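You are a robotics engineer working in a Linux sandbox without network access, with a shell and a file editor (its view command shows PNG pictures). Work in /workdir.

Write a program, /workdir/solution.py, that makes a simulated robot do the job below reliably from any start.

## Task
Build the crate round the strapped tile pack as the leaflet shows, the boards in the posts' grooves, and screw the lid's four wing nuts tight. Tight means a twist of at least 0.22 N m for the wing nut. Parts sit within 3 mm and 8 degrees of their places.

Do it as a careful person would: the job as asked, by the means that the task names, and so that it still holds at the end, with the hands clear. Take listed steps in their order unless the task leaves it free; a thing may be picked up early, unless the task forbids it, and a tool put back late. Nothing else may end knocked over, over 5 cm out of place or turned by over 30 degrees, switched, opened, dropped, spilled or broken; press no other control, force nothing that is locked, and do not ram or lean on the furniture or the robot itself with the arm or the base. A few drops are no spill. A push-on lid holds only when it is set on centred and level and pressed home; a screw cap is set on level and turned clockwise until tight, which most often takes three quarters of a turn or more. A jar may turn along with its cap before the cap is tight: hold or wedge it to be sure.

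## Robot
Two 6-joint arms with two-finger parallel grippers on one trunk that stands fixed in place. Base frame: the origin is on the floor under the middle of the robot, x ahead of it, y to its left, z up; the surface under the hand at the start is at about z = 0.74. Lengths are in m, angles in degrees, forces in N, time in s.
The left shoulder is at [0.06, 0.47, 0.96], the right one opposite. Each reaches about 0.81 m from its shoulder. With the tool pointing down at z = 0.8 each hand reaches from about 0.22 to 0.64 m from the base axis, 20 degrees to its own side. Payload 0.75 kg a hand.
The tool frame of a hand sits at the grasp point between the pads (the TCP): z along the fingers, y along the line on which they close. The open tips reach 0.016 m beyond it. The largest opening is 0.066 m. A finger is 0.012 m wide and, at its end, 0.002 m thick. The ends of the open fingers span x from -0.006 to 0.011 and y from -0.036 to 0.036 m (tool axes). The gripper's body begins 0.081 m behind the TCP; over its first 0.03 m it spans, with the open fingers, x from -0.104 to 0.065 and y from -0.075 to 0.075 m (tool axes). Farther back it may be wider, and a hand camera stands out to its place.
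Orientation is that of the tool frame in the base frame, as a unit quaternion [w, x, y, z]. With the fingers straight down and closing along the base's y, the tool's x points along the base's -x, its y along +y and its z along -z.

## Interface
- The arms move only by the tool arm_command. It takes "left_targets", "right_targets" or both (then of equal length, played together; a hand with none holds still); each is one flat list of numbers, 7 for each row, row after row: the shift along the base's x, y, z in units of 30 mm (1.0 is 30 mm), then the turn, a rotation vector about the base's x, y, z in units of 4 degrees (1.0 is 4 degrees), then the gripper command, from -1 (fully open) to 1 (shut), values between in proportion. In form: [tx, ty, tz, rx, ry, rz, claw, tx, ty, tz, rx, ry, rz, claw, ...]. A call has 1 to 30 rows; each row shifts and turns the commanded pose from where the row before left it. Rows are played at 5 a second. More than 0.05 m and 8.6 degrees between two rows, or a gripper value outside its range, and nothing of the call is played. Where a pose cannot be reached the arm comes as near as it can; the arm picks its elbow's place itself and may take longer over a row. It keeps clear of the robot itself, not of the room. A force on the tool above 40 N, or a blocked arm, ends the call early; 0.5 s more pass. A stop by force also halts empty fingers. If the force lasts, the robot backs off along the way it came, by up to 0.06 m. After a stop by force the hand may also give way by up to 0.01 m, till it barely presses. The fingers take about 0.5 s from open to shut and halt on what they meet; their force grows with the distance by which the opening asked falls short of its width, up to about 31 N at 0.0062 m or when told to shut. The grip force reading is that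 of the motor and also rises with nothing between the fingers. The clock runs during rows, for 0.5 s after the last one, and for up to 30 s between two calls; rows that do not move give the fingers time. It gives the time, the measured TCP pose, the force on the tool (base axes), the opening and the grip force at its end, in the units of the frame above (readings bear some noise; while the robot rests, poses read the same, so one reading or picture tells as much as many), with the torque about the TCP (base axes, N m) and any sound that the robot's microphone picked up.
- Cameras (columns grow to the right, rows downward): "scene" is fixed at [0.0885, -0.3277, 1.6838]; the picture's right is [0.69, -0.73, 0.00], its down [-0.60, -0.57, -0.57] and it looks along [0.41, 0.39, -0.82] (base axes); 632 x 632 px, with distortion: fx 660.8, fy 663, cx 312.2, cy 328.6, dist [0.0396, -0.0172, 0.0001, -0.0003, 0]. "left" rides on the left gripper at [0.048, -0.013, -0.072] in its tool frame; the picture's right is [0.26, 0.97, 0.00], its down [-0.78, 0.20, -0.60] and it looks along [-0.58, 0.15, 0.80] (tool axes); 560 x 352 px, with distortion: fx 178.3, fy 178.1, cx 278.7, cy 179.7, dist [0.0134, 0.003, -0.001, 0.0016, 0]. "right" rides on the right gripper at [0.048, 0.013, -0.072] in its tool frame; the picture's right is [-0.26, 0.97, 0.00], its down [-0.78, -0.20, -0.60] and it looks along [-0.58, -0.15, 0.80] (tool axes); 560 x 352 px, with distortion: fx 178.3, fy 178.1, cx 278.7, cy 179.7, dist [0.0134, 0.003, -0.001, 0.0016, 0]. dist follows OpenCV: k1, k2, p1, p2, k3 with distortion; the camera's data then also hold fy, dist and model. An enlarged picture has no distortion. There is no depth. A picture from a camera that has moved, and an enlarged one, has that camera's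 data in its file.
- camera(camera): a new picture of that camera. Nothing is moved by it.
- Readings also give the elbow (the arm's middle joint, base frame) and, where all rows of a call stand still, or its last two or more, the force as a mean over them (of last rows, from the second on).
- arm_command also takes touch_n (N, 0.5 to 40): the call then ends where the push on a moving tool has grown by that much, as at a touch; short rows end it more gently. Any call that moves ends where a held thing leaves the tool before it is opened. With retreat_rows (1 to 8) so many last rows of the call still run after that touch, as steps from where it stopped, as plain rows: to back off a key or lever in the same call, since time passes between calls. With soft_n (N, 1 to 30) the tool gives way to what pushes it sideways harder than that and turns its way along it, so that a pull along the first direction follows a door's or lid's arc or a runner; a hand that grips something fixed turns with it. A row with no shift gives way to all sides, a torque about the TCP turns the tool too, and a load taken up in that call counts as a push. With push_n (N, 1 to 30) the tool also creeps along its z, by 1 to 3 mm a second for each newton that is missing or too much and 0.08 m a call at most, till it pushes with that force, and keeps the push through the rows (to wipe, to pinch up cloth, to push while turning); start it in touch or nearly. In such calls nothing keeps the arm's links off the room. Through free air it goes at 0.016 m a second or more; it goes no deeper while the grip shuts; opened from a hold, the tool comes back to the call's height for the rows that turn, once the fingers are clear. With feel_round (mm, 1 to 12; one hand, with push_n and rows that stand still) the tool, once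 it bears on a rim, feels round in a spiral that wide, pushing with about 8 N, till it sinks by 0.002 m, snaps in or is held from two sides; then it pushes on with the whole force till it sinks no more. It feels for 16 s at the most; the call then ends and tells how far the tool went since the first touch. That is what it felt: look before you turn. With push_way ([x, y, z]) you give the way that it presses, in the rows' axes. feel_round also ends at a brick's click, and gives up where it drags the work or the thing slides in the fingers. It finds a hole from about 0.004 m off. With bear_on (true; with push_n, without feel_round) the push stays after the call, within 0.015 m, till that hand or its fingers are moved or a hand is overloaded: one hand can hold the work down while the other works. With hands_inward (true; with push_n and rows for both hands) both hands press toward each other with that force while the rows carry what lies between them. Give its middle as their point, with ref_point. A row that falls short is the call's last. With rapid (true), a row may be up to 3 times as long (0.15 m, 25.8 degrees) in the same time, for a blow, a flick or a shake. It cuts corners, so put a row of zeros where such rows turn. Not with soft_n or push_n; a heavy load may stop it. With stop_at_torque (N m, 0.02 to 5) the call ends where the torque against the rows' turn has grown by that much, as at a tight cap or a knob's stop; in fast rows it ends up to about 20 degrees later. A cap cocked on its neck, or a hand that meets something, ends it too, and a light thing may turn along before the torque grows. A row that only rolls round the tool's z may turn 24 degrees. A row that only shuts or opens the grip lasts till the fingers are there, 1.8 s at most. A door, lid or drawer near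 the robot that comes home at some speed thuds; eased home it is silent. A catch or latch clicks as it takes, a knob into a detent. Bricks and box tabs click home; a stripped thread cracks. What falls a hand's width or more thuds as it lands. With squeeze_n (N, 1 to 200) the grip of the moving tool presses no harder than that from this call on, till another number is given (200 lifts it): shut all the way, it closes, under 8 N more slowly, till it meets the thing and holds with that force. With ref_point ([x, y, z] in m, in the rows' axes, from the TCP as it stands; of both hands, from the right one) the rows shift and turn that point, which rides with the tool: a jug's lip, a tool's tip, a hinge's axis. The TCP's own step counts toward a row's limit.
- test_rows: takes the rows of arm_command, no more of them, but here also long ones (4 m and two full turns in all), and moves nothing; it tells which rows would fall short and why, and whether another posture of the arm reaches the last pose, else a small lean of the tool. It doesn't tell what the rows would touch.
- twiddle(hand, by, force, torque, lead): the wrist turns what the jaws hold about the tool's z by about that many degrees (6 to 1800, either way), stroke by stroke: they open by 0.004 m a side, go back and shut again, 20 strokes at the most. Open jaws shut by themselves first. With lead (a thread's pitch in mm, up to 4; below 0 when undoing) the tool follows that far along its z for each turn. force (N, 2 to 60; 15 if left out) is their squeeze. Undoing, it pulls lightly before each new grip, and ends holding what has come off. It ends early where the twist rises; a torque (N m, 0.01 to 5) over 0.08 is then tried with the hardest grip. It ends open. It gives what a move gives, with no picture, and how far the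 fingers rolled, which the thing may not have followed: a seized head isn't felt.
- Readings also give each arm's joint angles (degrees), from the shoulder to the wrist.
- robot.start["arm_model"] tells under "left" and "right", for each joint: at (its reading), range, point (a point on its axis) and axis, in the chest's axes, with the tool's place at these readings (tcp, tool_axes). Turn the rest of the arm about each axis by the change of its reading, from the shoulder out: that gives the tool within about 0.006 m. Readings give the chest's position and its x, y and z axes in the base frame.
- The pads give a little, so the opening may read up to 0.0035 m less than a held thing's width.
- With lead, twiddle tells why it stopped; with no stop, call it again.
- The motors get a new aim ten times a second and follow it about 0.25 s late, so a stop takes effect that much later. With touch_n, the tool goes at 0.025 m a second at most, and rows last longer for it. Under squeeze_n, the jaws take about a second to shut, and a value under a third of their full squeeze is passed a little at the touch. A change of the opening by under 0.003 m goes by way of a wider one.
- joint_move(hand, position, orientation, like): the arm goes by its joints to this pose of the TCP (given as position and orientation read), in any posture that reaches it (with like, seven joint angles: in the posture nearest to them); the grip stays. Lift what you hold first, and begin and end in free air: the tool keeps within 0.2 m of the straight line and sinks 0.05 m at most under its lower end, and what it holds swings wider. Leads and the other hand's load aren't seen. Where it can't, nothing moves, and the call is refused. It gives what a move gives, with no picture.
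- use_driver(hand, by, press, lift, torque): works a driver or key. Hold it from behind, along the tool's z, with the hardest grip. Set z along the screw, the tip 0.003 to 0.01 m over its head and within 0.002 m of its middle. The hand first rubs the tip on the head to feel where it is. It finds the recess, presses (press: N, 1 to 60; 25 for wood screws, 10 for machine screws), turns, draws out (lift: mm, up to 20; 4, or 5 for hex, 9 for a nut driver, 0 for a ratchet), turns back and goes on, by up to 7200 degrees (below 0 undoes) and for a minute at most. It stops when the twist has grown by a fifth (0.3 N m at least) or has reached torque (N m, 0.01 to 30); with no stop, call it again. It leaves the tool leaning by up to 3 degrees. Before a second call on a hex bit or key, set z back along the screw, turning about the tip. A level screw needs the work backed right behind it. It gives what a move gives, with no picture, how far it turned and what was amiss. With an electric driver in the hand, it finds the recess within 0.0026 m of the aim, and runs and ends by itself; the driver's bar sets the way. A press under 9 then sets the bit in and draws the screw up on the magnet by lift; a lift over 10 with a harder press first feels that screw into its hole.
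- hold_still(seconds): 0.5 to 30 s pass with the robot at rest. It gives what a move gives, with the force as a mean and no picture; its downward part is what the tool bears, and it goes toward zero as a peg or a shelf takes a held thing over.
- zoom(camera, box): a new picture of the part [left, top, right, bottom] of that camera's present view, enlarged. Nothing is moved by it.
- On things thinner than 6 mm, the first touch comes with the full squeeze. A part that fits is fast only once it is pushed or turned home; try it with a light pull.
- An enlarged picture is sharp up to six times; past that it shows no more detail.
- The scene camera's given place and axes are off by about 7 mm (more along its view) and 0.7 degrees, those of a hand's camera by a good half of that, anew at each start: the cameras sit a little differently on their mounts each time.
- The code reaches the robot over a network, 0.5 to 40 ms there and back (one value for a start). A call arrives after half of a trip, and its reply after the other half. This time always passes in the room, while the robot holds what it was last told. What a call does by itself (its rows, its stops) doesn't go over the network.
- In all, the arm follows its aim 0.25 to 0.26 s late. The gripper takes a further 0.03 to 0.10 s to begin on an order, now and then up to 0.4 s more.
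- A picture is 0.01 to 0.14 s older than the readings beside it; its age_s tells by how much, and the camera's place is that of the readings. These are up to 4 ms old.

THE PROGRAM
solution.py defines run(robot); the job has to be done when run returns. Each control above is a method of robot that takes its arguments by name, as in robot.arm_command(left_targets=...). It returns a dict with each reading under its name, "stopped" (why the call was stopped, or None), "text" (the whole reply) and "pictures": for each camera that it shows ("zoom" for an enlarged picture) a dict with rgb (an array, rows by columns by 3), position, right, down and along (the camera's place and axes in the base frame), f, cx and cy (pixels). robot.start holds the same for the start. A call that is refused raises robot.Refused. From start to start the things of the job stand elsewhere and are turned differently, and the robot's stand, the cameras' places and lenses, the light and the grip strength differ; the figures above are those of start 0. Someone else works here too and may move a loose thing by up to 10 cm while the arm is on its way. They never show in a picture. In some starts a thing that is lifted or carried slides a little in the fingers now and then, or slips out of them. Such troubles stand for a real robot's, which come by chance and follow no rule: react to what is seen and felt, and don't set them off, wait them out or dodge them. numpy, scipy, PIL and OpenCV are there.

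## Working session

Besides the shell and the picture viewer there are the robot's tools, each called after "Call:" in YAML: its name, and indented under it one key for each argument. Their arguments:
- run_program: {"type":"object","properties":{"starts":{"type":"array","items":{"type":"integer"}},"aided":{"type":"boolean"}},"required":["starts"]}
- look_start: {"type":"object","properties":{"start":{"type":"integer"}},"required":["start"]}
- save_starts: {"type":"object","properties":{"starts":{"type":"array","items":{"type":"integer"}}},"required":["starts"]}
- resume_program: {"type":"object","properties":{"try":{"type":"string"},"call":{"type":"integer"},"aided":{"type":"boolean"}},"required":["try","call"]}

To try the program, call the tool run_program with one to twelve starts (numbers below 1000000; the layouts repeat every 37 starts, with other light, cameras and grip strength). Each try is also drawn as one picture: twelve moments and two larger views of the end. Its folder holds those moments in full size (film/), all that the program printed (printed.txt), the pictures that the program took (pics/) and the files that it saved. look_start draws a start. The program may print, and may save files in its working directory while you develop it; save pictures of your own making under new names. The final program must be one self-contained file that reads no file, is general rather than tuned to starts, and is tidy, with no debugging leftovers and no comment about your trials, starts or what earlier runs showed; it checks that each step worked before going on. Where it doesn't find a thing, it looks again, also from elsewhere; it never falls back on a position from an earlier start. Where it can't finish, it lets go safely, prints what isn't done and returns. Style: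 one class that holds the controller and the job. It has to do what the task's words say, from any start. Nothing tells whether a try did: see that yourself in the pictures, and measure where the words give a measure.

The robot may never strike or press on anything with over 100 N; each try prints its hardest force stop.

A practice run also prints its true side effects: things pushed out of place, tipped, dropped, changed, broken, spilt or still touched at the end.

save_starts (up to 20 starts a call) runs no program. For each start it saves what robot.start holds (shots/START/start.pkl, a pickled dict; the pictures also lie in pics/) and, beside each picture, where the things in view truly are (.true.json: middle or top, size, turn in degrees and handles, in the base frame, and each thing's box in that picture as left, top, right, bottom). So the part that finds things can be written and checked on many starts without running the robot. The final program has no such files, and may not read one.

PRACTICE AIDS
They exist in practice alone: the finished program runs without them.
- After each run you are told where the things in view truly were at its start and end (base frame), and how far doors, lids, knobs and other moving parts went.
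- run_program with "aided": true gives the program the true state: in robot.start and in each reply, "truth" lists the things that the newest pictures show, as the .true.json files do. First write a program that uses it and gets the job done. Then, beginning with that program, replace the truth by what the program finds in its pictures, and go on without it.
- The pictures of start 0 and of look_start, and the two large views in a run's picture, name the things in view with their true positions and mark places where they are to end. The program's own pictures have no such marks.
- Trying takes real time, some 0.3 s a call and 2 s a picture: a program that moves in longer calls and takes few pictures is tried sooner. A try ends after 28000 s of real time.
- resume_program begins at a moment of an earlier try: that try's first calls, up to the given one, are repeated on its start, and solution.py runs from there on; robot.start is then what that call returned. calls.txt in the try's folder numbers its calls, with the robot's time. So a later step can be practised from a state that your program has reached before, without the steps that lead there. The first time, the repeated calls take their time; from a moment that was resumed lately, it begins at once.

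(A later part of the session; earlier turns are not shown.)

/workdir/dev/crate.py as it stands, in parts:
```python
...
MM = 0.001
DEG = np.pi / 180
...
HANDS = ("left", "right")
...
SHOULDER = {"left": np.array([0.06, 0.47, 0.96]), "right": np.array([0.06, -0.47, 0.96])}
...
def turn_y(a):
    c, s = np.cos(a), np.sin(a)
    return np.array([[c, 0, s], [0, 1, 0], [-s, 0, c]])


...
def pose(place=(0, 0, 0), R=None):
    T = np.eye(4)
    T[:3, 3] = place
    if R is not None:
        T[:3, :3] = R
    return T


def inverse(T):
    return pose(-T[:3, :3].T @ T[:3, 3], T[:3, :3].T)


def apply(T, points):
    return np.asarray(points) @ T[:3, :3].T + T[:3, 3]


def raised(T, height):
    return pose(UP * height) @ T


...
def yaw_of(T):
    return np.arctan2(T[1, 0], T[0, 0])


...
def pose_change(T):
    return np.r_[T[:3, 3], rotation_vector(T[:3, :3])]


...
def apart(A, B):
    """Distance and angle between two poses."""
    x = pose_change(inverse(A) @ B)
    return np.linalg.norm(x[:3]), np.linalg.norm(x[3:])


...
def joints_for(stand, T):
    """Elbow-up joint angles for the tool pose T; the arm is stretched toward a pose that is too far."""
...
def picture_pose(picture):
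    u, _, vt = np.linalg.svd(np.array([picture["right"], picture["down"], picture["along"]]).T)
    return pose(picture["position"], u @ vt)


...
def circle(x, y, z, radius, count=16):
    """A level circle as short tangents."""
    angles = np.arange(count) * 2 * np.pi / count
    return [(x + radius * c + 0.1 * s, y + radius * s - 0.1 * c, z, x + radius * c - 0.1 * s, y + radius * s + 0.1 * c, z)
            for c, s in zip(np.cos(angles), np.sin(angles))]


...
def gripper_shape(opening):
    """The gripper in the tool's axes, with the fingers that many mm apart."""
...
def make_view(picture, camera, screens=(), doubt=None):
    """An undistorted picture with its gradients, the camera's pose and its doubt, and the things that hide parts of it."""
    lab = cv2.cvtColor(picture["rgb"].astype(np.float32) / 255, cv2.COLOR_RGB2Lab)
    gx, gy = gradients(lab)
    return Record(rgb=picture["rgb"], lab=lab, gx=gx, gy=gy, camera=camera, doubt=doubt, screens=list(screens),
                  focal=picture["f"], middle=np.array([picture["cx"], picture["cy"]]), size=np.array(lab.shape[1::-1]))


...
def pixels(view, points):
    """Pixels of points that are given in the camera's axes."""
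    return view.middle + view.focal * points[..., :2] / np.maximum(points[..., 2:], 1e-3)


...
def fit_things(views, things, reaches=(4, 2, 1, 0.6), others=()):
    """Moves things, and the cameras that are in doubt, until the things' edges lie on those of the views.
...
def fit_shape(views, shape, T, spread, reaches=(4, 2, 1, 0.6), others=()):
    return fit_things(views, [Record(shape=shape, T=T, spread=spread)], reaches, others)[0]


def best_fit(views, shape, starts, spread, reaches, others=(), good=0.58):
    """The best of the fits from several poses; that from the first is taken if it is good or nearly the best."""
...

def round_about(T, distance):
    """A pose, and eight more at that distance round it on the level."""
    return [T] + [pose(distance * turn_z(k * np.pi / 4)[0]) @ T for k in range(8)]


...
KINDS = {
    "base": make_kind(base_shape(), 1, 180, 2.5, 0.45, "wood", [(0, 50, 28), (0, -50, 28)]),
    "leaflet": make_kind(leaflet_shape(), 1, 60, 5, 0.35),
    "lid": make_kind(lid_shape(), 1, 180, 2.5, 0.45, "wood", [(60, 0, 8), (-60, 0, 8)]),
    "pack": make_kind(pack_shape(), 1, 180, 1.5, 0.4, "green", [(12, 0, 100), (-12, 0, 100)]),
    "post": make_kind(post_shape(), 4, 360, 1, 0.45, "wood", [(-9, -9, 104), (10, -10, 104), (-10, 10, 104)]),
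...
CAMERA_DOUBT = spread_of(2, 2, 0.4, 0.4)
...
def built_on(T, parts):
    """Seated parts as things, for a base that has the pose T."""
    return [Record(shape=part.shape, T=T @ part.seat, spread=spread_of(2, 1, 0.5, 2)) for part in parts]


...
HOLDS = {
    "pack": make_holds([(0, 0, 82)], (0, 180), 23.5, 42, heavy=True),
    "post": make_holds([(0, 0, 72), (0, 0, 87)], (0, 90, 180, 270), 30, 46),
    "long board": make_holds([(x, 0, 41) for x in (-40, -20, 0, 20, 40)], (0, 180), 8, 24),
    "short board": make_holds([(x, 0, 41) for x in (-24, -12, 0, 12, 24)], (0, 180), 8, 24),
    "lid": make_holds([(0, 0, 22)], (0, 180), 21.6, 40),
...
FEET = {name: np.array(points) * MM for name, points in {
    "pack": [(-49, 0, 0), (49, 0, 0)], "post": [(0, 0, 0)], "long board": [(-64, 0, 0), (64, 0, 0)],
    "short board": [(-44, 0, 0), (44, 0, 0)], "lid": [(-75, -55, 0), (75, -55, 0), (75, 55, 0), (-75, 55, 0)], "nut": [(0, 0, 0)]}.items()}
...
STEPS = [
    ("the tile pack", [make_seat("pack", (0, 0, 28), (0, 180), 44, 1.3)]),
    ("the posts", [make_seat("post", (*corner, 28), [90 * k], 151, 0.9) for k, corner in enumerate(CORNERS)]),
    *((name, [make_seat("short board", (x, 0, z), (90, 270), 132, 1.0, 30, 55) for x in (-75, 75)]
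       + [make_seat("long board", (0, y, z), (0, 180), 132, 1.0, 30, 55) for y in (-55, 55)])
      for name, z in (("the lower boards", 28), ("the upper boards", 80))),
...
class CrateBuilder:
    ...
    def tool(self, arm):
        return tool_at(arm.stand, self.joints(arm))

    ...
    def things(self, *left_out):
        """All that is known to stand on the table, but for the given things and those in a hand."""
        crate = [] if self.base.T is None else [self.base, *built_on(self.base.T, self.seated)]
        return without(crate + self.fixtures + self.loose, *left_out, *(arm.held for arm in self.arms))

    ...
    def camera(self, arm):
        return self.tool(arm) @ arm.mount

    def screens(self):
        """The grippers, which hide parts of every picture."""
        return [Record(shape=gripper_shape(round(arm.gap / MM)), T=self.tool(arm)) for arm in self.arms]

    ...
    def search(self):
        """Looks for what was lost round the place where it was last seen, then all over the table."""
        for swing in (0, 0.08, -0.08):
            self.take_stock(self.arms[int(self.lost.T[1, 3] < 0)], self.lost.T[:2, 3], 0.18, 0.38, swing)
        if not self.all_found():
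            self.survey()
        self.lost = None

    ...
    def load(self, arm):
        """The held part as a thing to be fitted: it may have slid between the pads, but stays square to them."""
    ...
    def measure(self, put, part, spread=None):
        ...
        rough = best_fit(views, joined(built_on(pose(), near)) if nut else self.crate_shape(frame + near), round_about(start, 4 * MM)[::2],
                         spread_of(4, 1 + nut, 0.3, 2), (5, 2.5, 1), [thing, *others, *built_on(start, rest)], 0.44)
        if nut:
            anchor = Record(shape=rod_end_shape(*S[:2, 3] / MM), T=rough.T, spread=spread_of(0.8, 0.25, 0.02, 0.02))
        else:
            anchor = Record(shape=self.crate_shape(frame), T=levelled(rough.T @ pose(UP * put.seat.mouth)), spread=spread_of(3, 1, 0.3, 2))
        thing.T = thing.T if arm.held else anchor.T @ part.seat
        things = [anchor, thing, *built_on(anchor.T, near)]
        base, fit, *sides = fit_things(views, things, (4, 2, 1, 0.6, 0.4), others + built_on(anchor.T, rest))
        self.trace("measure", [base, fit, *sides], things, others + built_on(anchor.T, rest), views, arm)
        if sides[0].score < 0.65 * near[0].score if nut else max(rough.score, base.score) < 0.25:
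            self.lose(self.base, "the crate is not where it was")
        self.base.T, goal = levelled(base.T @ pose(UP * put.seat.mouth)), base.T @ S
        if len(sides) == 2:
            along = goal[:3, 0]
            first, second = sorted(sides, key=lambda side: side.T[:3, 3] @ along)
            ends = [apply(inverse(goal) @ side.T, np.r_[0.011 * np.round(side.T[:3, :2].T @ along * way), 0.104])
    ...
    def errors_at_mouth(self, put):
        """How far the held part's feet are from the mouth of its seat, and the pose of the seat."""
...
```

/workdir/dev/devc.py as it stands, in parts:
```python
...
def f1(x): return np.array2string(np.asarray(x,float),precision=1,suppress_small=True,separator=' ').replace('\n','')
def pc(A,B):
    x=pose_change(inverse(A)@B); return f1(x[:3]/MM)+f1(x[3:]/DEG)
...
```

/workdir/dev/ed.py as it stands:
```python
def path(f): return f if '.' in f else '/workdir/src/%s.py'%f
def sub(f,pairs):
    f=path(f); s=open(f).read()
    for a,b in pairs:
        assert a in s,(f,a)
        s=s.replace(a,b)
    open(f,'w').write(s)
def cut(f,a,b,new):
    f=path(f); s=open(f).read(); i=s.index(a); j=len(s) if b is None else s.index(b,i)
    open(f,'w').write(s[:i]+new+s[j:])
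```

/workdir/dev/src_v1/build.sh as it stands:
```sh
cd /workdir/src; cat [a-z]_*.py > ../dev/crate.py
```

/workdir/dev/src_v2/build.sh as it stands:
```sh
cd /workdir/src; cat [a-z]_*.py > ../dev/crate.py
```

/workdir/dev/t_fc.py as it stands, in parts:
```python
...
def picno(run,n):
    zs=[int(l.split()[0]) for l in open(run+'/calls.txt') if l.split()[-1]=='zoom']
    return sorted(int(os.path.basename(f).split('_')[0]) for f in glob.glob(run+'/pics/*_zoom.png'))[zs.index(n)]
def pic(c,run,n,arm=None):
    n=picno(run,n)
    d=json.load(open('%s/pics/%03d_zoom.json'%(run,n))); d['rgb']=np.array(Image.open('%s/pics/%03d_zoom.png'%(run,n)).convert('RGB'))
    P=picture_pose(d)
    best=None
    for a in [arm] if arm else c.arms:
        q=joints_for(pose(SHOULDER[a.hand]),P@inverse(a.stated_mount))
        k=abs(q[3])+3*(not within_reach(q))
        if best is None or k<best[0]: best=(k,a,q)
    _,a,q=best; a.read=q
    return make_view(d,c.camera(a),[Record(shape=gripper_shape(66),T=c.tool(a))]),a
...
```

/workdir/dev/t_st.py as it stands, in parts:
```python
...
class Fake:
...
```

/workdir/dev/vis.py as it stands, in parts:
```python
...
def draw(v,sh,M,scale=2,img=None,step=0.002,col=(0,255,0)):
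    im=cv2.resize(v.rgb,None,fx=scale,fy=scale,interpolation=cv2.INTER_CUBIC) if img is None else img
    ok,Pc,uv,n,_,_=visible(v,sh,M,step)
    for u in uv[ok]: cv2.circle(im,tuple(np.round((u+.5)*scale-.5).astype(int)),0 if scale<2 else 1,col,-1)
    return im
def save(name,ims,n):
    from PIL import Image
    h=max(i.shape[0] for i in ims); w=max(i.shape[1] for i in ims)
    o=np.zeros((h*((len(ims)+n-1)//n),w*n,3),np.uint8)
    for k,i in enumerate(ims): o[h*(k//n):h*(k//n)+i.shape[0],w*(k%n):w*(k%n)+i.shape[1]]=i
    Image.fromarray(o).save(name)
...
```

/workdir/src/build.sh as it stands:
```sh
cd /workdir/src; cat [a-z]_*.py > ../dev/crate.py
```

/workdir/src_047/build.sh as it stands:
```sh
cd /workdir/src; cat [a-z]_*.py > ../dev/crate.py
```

View /workdir/dev/a.png

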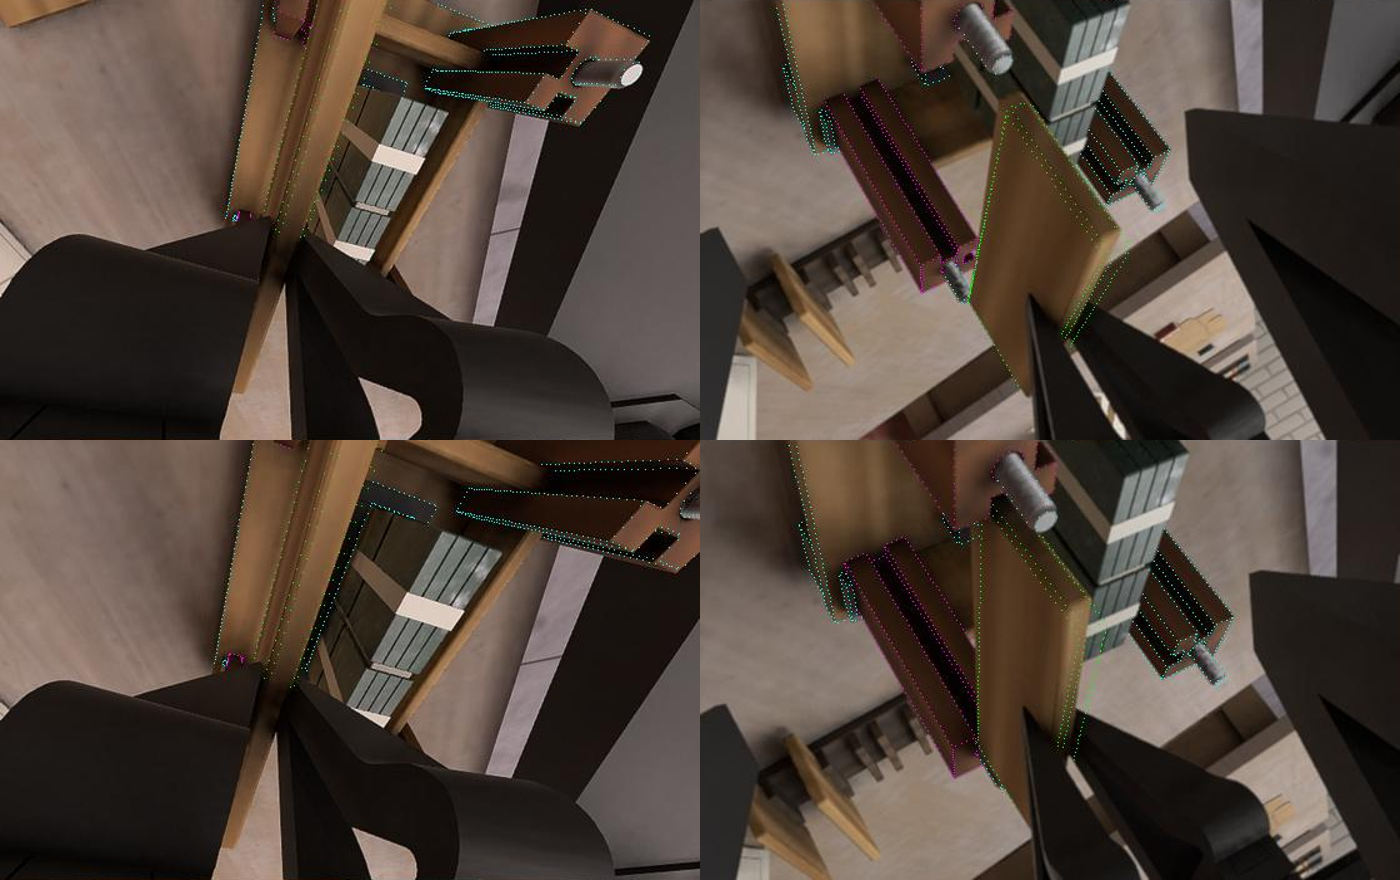

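```bash
cd /workdir/dev; cat > t_45.py <<'E'
from t_fc import *
run='../runs/048_start45'
def views_at(c,run,n,arm,gap,doubt=CAMERA_DOUBT):
    """pictures of a measure that ended with call n"""
    own,_=pic(c,run,n-3,arm); w1,_=pic(c,run,n-2,arm.other); w2,_=pic(c,run,n-1,arm.other); o2,_=pic(c,run,n,arm)
    arm.gap=gap; arm.other.gap=0.066
    for v in (own,w1,w2,o2): v.screens=c.screens()
    w1.doubt=w2.doubt=doubt
    return [own,w1,w2,o2]
if __name__=='__main__':
    c=load(Dev,Fake(),run+'/ck/575.pkl'); arm=c.arms[0]
    hold=[h for h in HOLDS['long board'] if h.tilt==0 and abs(h.G[0,3])<0.005][0]
    ims=[]
    for n in (593,600,605):
        V=views_at(c,run,n,arm,0.0069); sh=KINDS['long board'].shape
        T0=c.tool(arm)@inverse(hold.G); res=[]
        for dx in range(-12,13,4):
            for p in (-6,-3,0,3,6):
              for dz in (0,-4):
                T=T0@pose([0,0,0.041])@pose([dx*MM,0,dz*MM],turn_y(p*DEG))@pose([0,0,-0.041])
                f=fit_shape(V[:3],sh,T,np.r_[np.array([2,.3,2])*MM,np.array([.15,2,.15])*DEG],(3,1.5,.6),c.things())
                res.append(f)
        res.sort(key=lambda f:-f.score)
        for f in res[:3]: print(n,pc(T0@pose([0,0,0.041]),f.T@pose([0,0,0.041])),'%.2f'%f.score,f.count)
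        f=res[0]; ims+=[draw(f.views[0],sh,f.T),draw(f.views[2],sh,f.T)]
    v=V[0]; im=v.rgb.copy(); P=pixels(v,apply(inverse(v.camera)@c.tool(arm),gripper_shape(7).points))
    for p in P.astype(int): cv2.circle(im,tuple(p),0,(255,0,0))
    save('a.png',ims[:4]+[im,ims[5]],2)
E
OMP_NUM_THREADS=1 python3 t_45.py
```

```text
593 [ 4.6  0.  -0.9][ 0.1 -0.2 -0. ] 0.46 550
593 [ 5.1  0.1 -1. ][ 0.1 -0.3 -0. ] 0.46 552
593 [ 2.8  0.  -0.9][ 0.2 -0.2  0. ] 0.46 554
600 [ 3.   0.3 -2. ][ 0.1  0.2 -0.1] 0.47 596
600 [ 3.1  0.2 -1.5][ 0.1  0.1 -0.1] 0.47 589
600 [ 2.6  0.4 -2.4][ 0.   0.3 -0.1] 0.47 590
605 [ 2.   0.3 -2.9][ 0.  -1.5 -0.1] 0.46 543
605 [ 2.6  0.4 -2.9][-0.  -1.7 -0.1] 0.46 547
605 [-0.4  0.3 -3. ][ 0.  -1.4 -0.1] 0.46 536
```

View /workdir/dev/a.png

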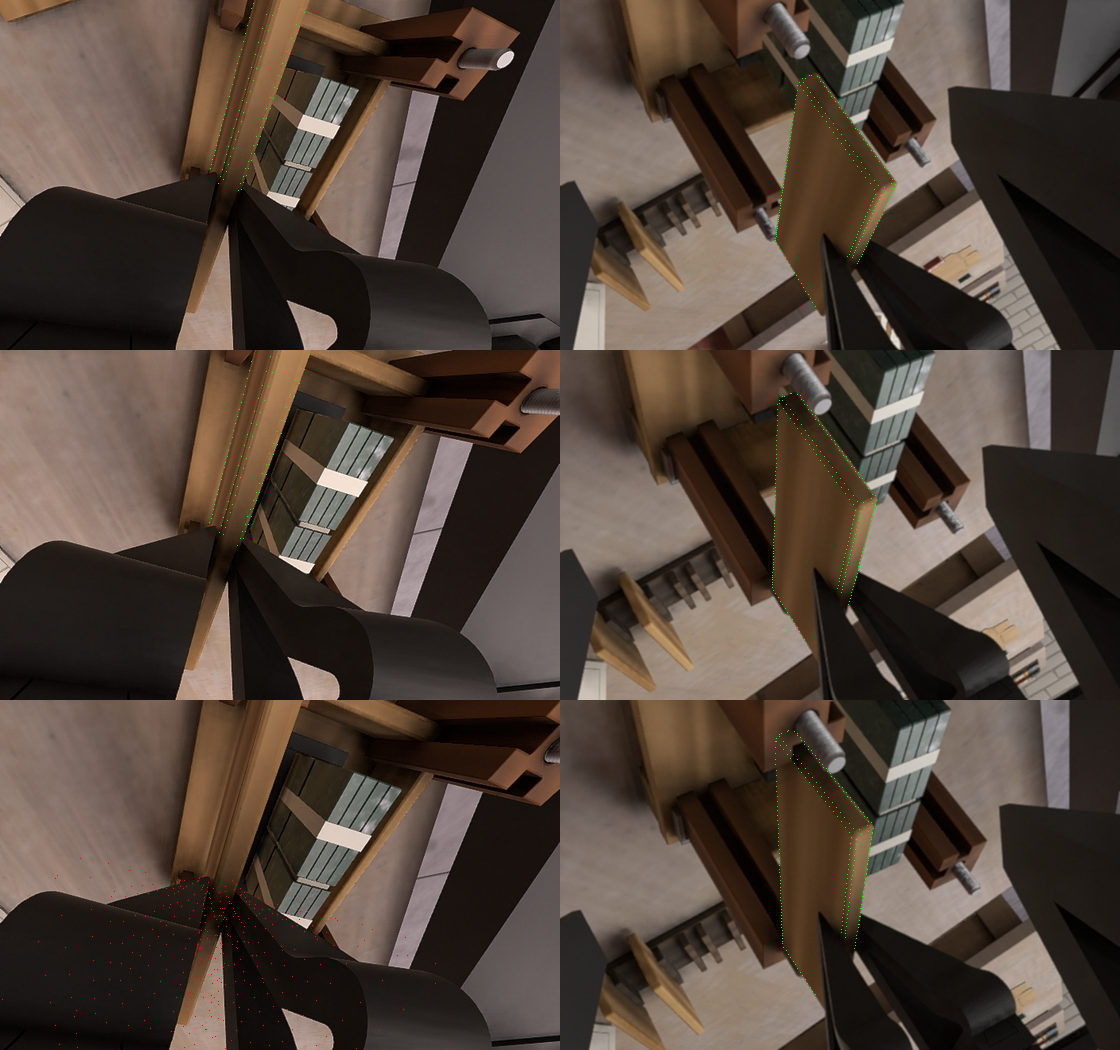

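```bash
cd /workdir/runs; python3 - <<'E'
import glob,re,numpy as np,collections
rows=[]
for f in sorted(glob.glob('04[4-8]*/log.txt')):
    cur=None; prev=''
    for l in open(f):
        m=re.search(r'PLAN (.*?) (left|right) tilt (\S+)',l)
        if m: cur=dict(run=f[:12].split('/')[0],n=int(l.split()[0]),kind=m[1],S=[],C=[],A=[]); rows.append(cur)
        if 'RELAY' in l: cur=None
        if cur and ' align ' in l:
            s=re.findall(r'(\d\.\d\d)/\d+',prev); cur['S'].append(float(s[1])); cur['C'].append(float(s[0]))
        prev=l
by=collections.defaultdict(list)
for r in rows:
    if r['S']: by[r['kind']].append(r)
for k,R in by.items():
    S=np.concatenate([r['S'] for r in R]); n=np.array([len(r['S']) for r in R])
    print(k,len(R),'scores',np.percentile(S,[0,2,5,10,25,50,90]).round(2),'looks',np.bincount(n))
    for r in R:
        if len(r['S'])>7 or min(r['S'])<0.36 and k!='nut': print('   ',r['run'],r['n'],' '.join('%.0f'%(100*s) for s in r['S']))
E
```

```text
pack 28 scores [0.31 0.49 0.53 0.58 0.61 0.64 0.72] looks [ 0  1  0 25  0  2]
    044_start28 185 31
post 110 scores [0.53 0.56 0.58 0.62 0.64 0.68 0.77] looks [ 0  3  0 94  6  7]
short board 104 scores [0.31 0.36 0.4  0.42 0.44 0.48 0.53] looks [ 0  0  0 83 13  6  1  0  0  0  0  0  0  0  0  1]
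    044_start24 706 32 31 43
    045_start23 415 42 35 35
    047_start10 621 45 47 48 49 48 49 48 47 49 48 49 51 52 49 47
    047_start23 406 42 37 34 32
    047_start34 451 35 49 50 51 49
long board 108 scores [0.13 0.3  0.37 0.44 0.48 0.52 0.57] looks [ 0  0  1 63 20 16  1  2  1  1  1  0  1  0  0  1]
    044_start18 611 47 49 51 50 52 51 50 51 51
    044_start24 530 30 58 59 59 60
    044_start24 586 49 50 51 35
    044_start27 621 37 13 29
    044_start27 674 37 32
    045_start31 712 44 47 54 19
    047_start23 525 44 46 46 44 46 45 46 43
    047_start34 760 30 37 58
    047_start5 654 54 55 55 54 54 53 55 53 55 51
    047_start5 815 52 54 55 56 54 54 54 53 55 53 55 54
    047_start8 491 34 49 48 47
    048_start45 575 31 31 26 31 30 29 29 45 48 45 30 33 26 33 26
lid 25 scores [0.39 0.59 0.68 0.69 0.71 0.74 0.77] looks [ 0  1  0 11  4  5  3  0  0  0  0  0  0  0  0  1]
    047_start34 877 75 76 76 77 77 76 39 76 76 39 77 77 76 77 76
nut 73 scores [0.2  0.37 0.42 0.45 0.48 0.52 0.56] looks [ 0  0  0  6 43 10  8  2  0  0  1  0  1  0  0  0  0  0  2]
    044_start21 1111 55 55 57 38 41 54 54 55 56 55 56 56 56 56 56 56 57 57
    044_start21 1254 56 56 26 27 59 59 59 60 58 59 58 58 57 58 57 52 45 45
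    045_start31 1219 53 53 52 53 53 53 53 53 53 53 51 39
    047_start35 912 52 53 52 53 52 52 52 52 51 48
```

```bash
cd /workdir/dev; cat > rp.py <<'E'
"""replays the measures of one PLAN of a run from its pictures"""
from t_fc import *
import re,functools
@functools.lru_cache(None)
def index(run):
    zs=[int(l.split()[0]) for l in open(run+'/calls.txt') if l.split()[-1]=='zoom']
    return dict(zip(zs,sorted(int(os.path.basename(f).split('_')[0]) for f in glob.glob(run+'/pics/*_zoom.png'))))
def raw(run,n):
    k=index(run)[n]; d=json.load(open('%s/pics/%03d_zoom.json'%(run,k))); d['rgb']=np.array(Image.open('%s/pics/%03d_zoom.png'%(run,k)).convert('RGB')); return d
def setread(a,d): a.read=joints_for(pose(SHOULDER[a.hand]),picture_pose(d)@inverse(a.stated_mount))
class Rp(Dev):
    pics=False
    def say(c,*a,**k): pass
    def trace(c,tag,*a):
        if tag=='measure': c.last=a
        if tag=='grip': c.lastgrip=a
    def snap(c,arm,points,margin=0.01,most=4.0,doubt=None):
        return make_view(c.queue.pop(0),c.camera(arm),c.screens(),doubt)
def plans(run,kinds):
    out=[];cur=None;prev='';L=open(run+'/log.txt').read().split('\n')
    for l in L:
        m=re.search(r'PLAN (.*?) (left|right) tilt (\S+) \[(.*?)\]',l)
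        if m: cur=Record(run=run,n=int(l.split()[0]),kind=m[1],hand=m[2],tilt=int(m[3]),S=np.array(m[4].split(),float)*MM,ms=[],sc=[],gap=None); out.append(cur)
        if 'RELAY' in l: cur=None
        if cur and ' shut ' in l: cur.gap=float(l.split()[-1])*MM
        if cur and ' align ' in l: cur.ms.append(int(l.split()[0])); cur.sc.append(float(re.findall(r'(\d\.\d\d)/\d+',prev)[1]))
        prev=l
    return [p for p in out if p.kind in kinds and p.ms]
def setup(p,cls=Rp):
    c=load(cls,Fake(),'%s/ck/%d.pkl'%(p.run,p.n)); c.mishaps=[]
    arm=c.arms[HANDS.index(p.hand)]; seat=min((s for _,ss in STEPS for s in ss if s.kind==p.kind),key=lambda s:np.linalg.norm(s.poses[0][:3,3]-p.S))
    k=5 if p.kind=='lid' else 4
    setread(arm,raw(p.run,p.ms[0]-k+1)); T=c.tool(arm)
    S,hold=min(((S,h) for S in seat.poses for h in HOLDS[p.kind] if h.tilt==p.tilt),key=lambda x:np.linalg.norm((c.base.T@x[0]@x[1].G-T)[:2,3])+0.1*apart(c.base.T@x[0]@x[1].G,T)[1]+0.5*abs((raised(c.base.T@x[0]@x[1].G,seat.mouth-x[0][2,3]+seat.hover)-T)[2,3]))
    part=next(q for q in c.loose if q.kind==p.kind); arm.held,arm.hold,arm.grip,arm.gap=part,hold,inverse(hold.G),p.gap; arm.other.gap=0.066
    for q in c.seated: q.score=0.6
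    return c,Record(arm=arm,hold=hold,seat=seat,S=S,short=0),k
def step(c,put,p,n,k):
    c.queue=[raw(p.run,i) for i in range(n-k+1,n+1)]; setread(put.arm,c.queue[0]); setread(put.arm.other,c.queue[1])
    e,goal=c.errors_at_mouth(put); return e,goal
def replay(p,cls=Rp):
    c,put,k=setup(p,cls); out=[]
    for n in p.ms:
        try: e,goal=step(c,put,p,n,k)
        except RuntimeError as x: out.append(None); break
        fits=c.last[0]; feet=FEET[p.kind]; G=pose(put.hold.G[:3,3])
        out.append(Record(n=n,score=fits[1].score,scores=[f.score for f in fits],e=e,err=apply(inverse(raised(goal,put.seat.mouth-put.S[2,3]))@fits[1].T,feet)-feet,
                          slip=pose_change(inverse(G)@put.hold.G@put.arm.grip@G),ims=None,last=c.last))
    return out
def show(o):
    fits,things,others,views,arm=o.last; ims=[]
    for v in fits[0].views:
        im=v.rgb.copy()
        for k,f in enumerate(fits): draw(v,f.shape,f.T,im,[(0,255,255),(0,255,0),(255,0,255),(255,0,255)][min(k,3)],others=[*others,*fits[:k],*fits[k+1:]])
        ims.append(im)
    return ims
def line(o): return 'lost' if o is None else '%d %s slip %s%s err %s'%(o.n,f1(np.array(o.scores)*100),f1(o.slip[:3]/MM),f1(o.slip[3:]/DEG),f1(o.err/MM))
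if __name__=='__main__':
    p=[p for p in plans('../runs/'+sys.argv[1],HOLDS) if p.n==int(sys.argv[2])][0]
    if len(sys.argv)>3: p.ms=p.ms[:int(sys.argv[3])]
    O=replay(p)
    for o,s in zip(O,p.sc): print(s,line(o))
    save('a.png',show(O[0])[:3:2]+show(O[-1])[:3:2],2)
E
sh ../src/build.sh; time OMP_NUM_THREADS=1 python3 rp.py 048_start45 575 4; grep -n "def draw" -A12 aid.py
```

```text
0.31 593 [48.1 44.7 47.4 48.6] slip [ 0.9  0.4 -3.6][-0.1  0.2 -0.2] err [[-2.1  1.6 22.5] [-2.1  0.9 23.8]]
0.31 600 [48.4 31.1 45.1 50.4] slip [ 2.   0.1 -0. ][-0.1  4.7 -0. ] err [[-0.5 -0.4  7.5] [-0.5 -0.2  3.2]]
0.26 605 [48.2 26.3 44.  51.4] slip [ 1.6  0.1 -0.2][-0.   2.4  0. ] err [[ 2.5  0.4 -5.7] [ 2.4  0.7 -0.7]]
0.31 618 [48.7 31.3 44.2 46.2] slip [ 1.4  0.4 -0.7][-0.2  3.9 -0. ] err [[-1.6  0.3  1.7] [-1.7  1.2 -1.4]]
6:def draw(view,shape,T,img=None,col=(0,255,0),others=(),scale=1):
7-    im=cv2.resize(view.rgb,None,fx=scale,fy=scale,interpolation=cv2.INTER_CUBIC) if img is None else img
8-    for u in seen_edges(view,shape,T,others).uv: cv2.circle(im,tuple(np.round((u+.5)*scale-.5).astype(int).tolist()),0 if scale<2 else 1,col,-1)
9-    return im
10-def save(name,ims,n):
11-    h=max(i.shape[0] for i in ims); w=max(i.shape[1] for i in ims)
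12-    o=np.zeros((h*((len(ims)+n-1)//n),w*n,3),np.uint8)
13-    for k,i in enumerate(ims): o[h*(k//n):h*(k//n)+i.shape[0],w*(k%n):w*(k%n)+i.shape[1]]=i
14-    Image.fromarray(o).save(name)
15-def label(im,t):
16-    cv2.putText(im,t,(4,16),0,0.5,(0,0,0),3); cv2.putText(im,t,(4,16),0,0.5,(255,255,0),1); return im
17-def slim(v): return Record(**{k:x for k,x in vars(v).items() if k not in('lab','gx','gy')})
18-def fat(s):
real	0m6.698s
user	0m6.317s
sys	0m0.189s
```

```bash
cd /workdir/dev; python3 - <<'E'
from ed import *
sub('c_vision',[('''def round_about(T, distance):''','''def fit_together(views, things, others):
    """Fits things to close views. The second one is tried from other poses too, as its edges can be mistaken for each other."""
    fits, part = fit_things(views, things, (4, 2, 1, 0.6, 0.4), others), things[1]
    middle, steady = pose(part.shape.centre), [Record(**{**vars(view), "doubt": None}) for view in fits[0].views]
    starts = [part.T @ middle @ pose(np.array([x, 0, z]) * MM, turn_y(pitch * DEG)) @ inverse(middle)
              for x, z, pitch in [(0, -7, 0), (0, 7, 0), *itertools.product([0], (-3.5, 0, 3.5), (-3, 0, 3)),
                                  *itertools.product((-4, 4), (-3.5, 0, 3.5), [0])]]
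    better = best_fit(steady, part.shape, [fits[1].T, *starts], part.spread, (2, 0.8), [*others, fits[0], *fits[2:]], 0.55)
    if apart(better.T @ middle, fits[1].T @ middle) < (MM, np.inf) and apart(better.T, fits[1].T)[1] < DEG:
        return fits
    things = [Record(shape=thing.shape, T=fit.T, spread=thing.spread) for thing, fit in zip(things, [fits[0], better, *fits[2:]])]
    return max(fits, fit_things(fits[0].views, things, (1.5, 1, 0.6, 0.4), others), key=lambda fits: fits[1].score)


def round_about(T, distance):''')])
sub('g_handle',[("fit_things(views, things, (4, 2, 1, 0.6, 0.4), others + built_on(anchor.T, rest))","fit_together(views, things, others + built_on(anchor.T, rest))")])
E
sh ../src/build.sh; time OMP_NUM_THREADS=1 python3 rp.py 048_start45 575
```

```text
0.31 593 [48.1 44.7 47.4 48.6] slip [ 0.9  0.4 -3.6][-0.1  0.2 -0.2] err [[-2.1  1.6 22.5] [-2.1  0.9 23.8]]
0.31 600 [48.3 47.2 46.  52. ] slip [ 1.9  0.8 -4.6][-0.4  0.5 -0.2] err [[ 3.2  0.3 -1.8] [ 3.1  0.1  3.3]]
0.26 605 [48.4 45.3 44.7 49.9] slip [ 1.6  0.6 -4.3][-0.2 -1.4 -0.1] err [[  6.3   0.8 -13.8] [  5.6   1.   -0.5]]
0.31 618 [48.8 47.5 44.5 46.7] slip [ 1.1  0.6 -3.8][-0.2  1.1 -0.3] err [[ 0.4  0.8 -4.6] [ 0.4  1.2 -1.4]]
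0.3 628 [48.7 47.3 47.9 48.1] slip [ 1.9  0.6 -4.1][-0.2  2.3 -0.3] err [[ 0.5 -0.6 -0.5] [ 0.5 -1.2  1.2]]
0.29 641 [48.6 45.7 44.1 46.8] slip [ 1.4  0.5 -3.6][-0.2  2.7 -0.1] err [[ 2.5  1.  -3. ] [ 2.3  0.3  4.2]]
0.29 647 [48.9 46.6 45.5 48.1] slip [ 1.6  0.5 -4. ][-0.2  2.3 -0.4] err [[ 1.2  1.7 -9.1] [ 0.9 -0.  -0.9]]
0.45 659 [47.6 45.  43.4 46.7] slip [ 2.2  0.5 -3.9][-0.1  6.3 -0.3] err [[ 0.5 -0.1  3.4] [ 0.5  0.1  2.5]]
0.48 665 [48.8 47.7 45.2 46.7] slip [ 1.5  0.4 -3.7][-0.2  3.1 -0.5] err [[ 1.9  1.3 -6.6] [ 1.6 -0.2  0.7]]
0.45 674 [47.1 44.8 45.  46.5] slip [ 2.4  0.5 -4. ][-0.2  3.4 -0.3] err [[ 0.7  0.   5.8] [ 0.7 -0.   5.8]]
0.3 680 [49.2 46.4 45.7 48.7] slip [ 0.9  0.5 -3. ][-0.3  0.4 -0.3] err [[ 0.9  0.8 -5.6] [ 0.7 -1.   1. ]]
0.33 692 [48.3 46.5 43.6 49.4] slip [ 2.4  0.6 -3.8][-0.3  2.2 -0.4] err [[ 5.1 -0.4 -0.8] [ 5.1 -0.4  3.2]]
0.26 698 [49.2 45.6 45.6 49.1] slip [ 1.5  0.5 -3.2][-0.1  0.4 -0.3] err [[  2.8   1.1 -11.8] [  2.3   0.4  -0.8]]
0.33 709 [49.7 46.7 45.3 46.7] slip [ 2.6  0.6 -3.5][-0.1  4.1 -0.3] err [[ 0.7 -0.2  1.9] [ 0.7 -0.3  2.1]]
0.26 715 [45.6 44.9 44.6 47.9] slip [ 3.9  0.7 -3.7][-0.6 -0.  -0.5] err [[  7.8   1.6 -17.3] [  6.8   0.4  -1.8]]
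real	0m49.467s
user	0m46.767s
sys	0m1.338s
```

```bash
cd /workdir/dev; cat > t_a.py <<'E'
from rp import *
p=[p for p in plans('../runs/048_start45',HOLDS) if p.n==575][0]; p.ms=[659,674,680]
O=replay(p)
for o in O:
    print(line(o)); fits=o.last[0]
    for f in fits[2:]: print('   ',f1((inverse(fits[0].T)@f.T)[:3,3]/MM),'%.1f'%(yaw_of(inverse(fits[0].T)@f.T)/DEG), f1(np.sqrt(np.diag(np.linalg.inv(f.information)))/np.r_[[MM]*3,[DEG]*3]))
    print('   board',f1(np.sqrt(np.diag(np.linalg.inv(fits[1].information)))/np.r_[[MM]*3,[DEG]*3]*10),'cam',f1(fits[0].views[1].camera[:3,3]/MM),f1(apply(inverse(fits[0].T),fits[0].views[1].camera[:3,3])/MM))
ims=[]
for o in O[1:]:
    fits,things,others,views,arm=o.last; v=fits[0].views[2]; im=cv2.resize(v.rgb,None,fx=2,fy=2,interpolation=cv2.INTER_CUBIC)
    for k,f in enumerate(fits): draw(v,f.shape,f.T,im,[(0,255,255),(0,255,0),(255,0,255),(255,0,255)][min(k,3)],others=[*others,*fits[:k],*fits[k+1:]],scale=2)
    ims.append(np.clip(im[:,150:850].astype(float)*1.4,0,255).astype(np.uint8))
save('a.png',ims,2)
E
OMP_NUM_THREADS=1 python3 t_a.py
```

```text
659 [47.6 45.2 43.4 46.7] slip [ 2.   0.5 -3.8][-0.1  6.4 -0.3] err [[ 0.4 -0.   3.5] [ 0.4  0.1  2.5]]
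    [ 76.  -54.7  27.5] 87.8 [0.2 0.7 0.4 0.4 0.1 0.2]
    [-74.  -54.2  28. ] 4.3 [0.3 0.2 0.3 0.1 0.2 0.4]
   board [1.5 0.5 1.1 0.7 1.3 0.6] cam [ 341.6 -205.4 1000.9] [-220.7 -139.   260.3]
674 [47.  45.1 45.  46.1] slip [ 1.7  0.5 -3.6][-0.2  3.3 -0.3] err [[ 0.   0.1  6. ] [ 0.  -0.1  6.1]]
    [ 75.1 -54.6  27.5] 85.3 [0.3 0.7 0.4 0.4 0.2 0.3]
    [-74.1 -54.4  28.1] 4.6 [0.2 0.1 0.2 0.1 0.1 0.4]
   board [1.5 0.5 1.1 0.7 1.4 0.6] cam [ 341.7 -205.3 1000.8] [-220.7 -139.   260. ]
680 [49.2 46.5 45.7 48.4] slip [ 0.8  0.5 -2.9][-0.3  0.4 -0.3] err [[ 0.8  0.8 -5.6] [ 0.6 -1.   1. ]]
    [ 75.2 -54.5  27.6] 85.3 [0.3 0.8 0.4 0.4 0.2 0.3]
    [-74.1 -54.6  28.1] 2.8 [0.1 0.1 0.2 0.1 0.1 0.4]
   board [1.6 0.5 1.2 0.7 1.4 0.6] cam [ 341.5 -204.9 1000.5] [-220.7 -139.   259.9]
```

View /workdir/dev/a.png

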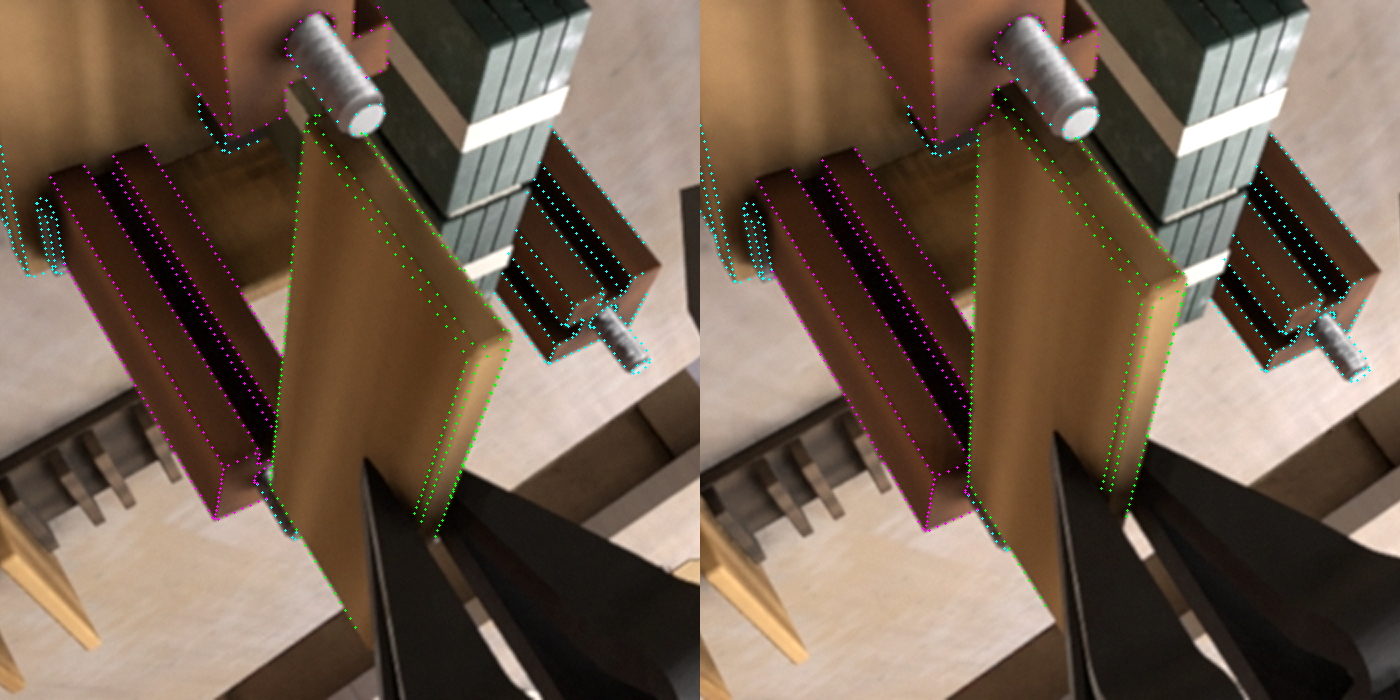

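```bash
cd /workdir; ls; wc -l src/*.py; ls runs | tail -20
```

```text
dev
pics
runs
shots
solution.py
src
src_047
start0
   176 src/a_geometry.py
   167 src/b_shapes.py
   346 src/c_vision.py
   204 src/d_room.py
   277 src/e_control.py
   201 src/f_look.py
   372 src/g_handle.py
   279 src/h_job.py
  2022 total
045_start21
045_start22
045_start23
045_start31
046_start23
047_start0
047_start10
047_start16
047_start2
047_start21
047_start23
047_start33
047_start34
047_start35
047_start36
047_start5
047_start8
048_start45
048_start70
048_start71
```

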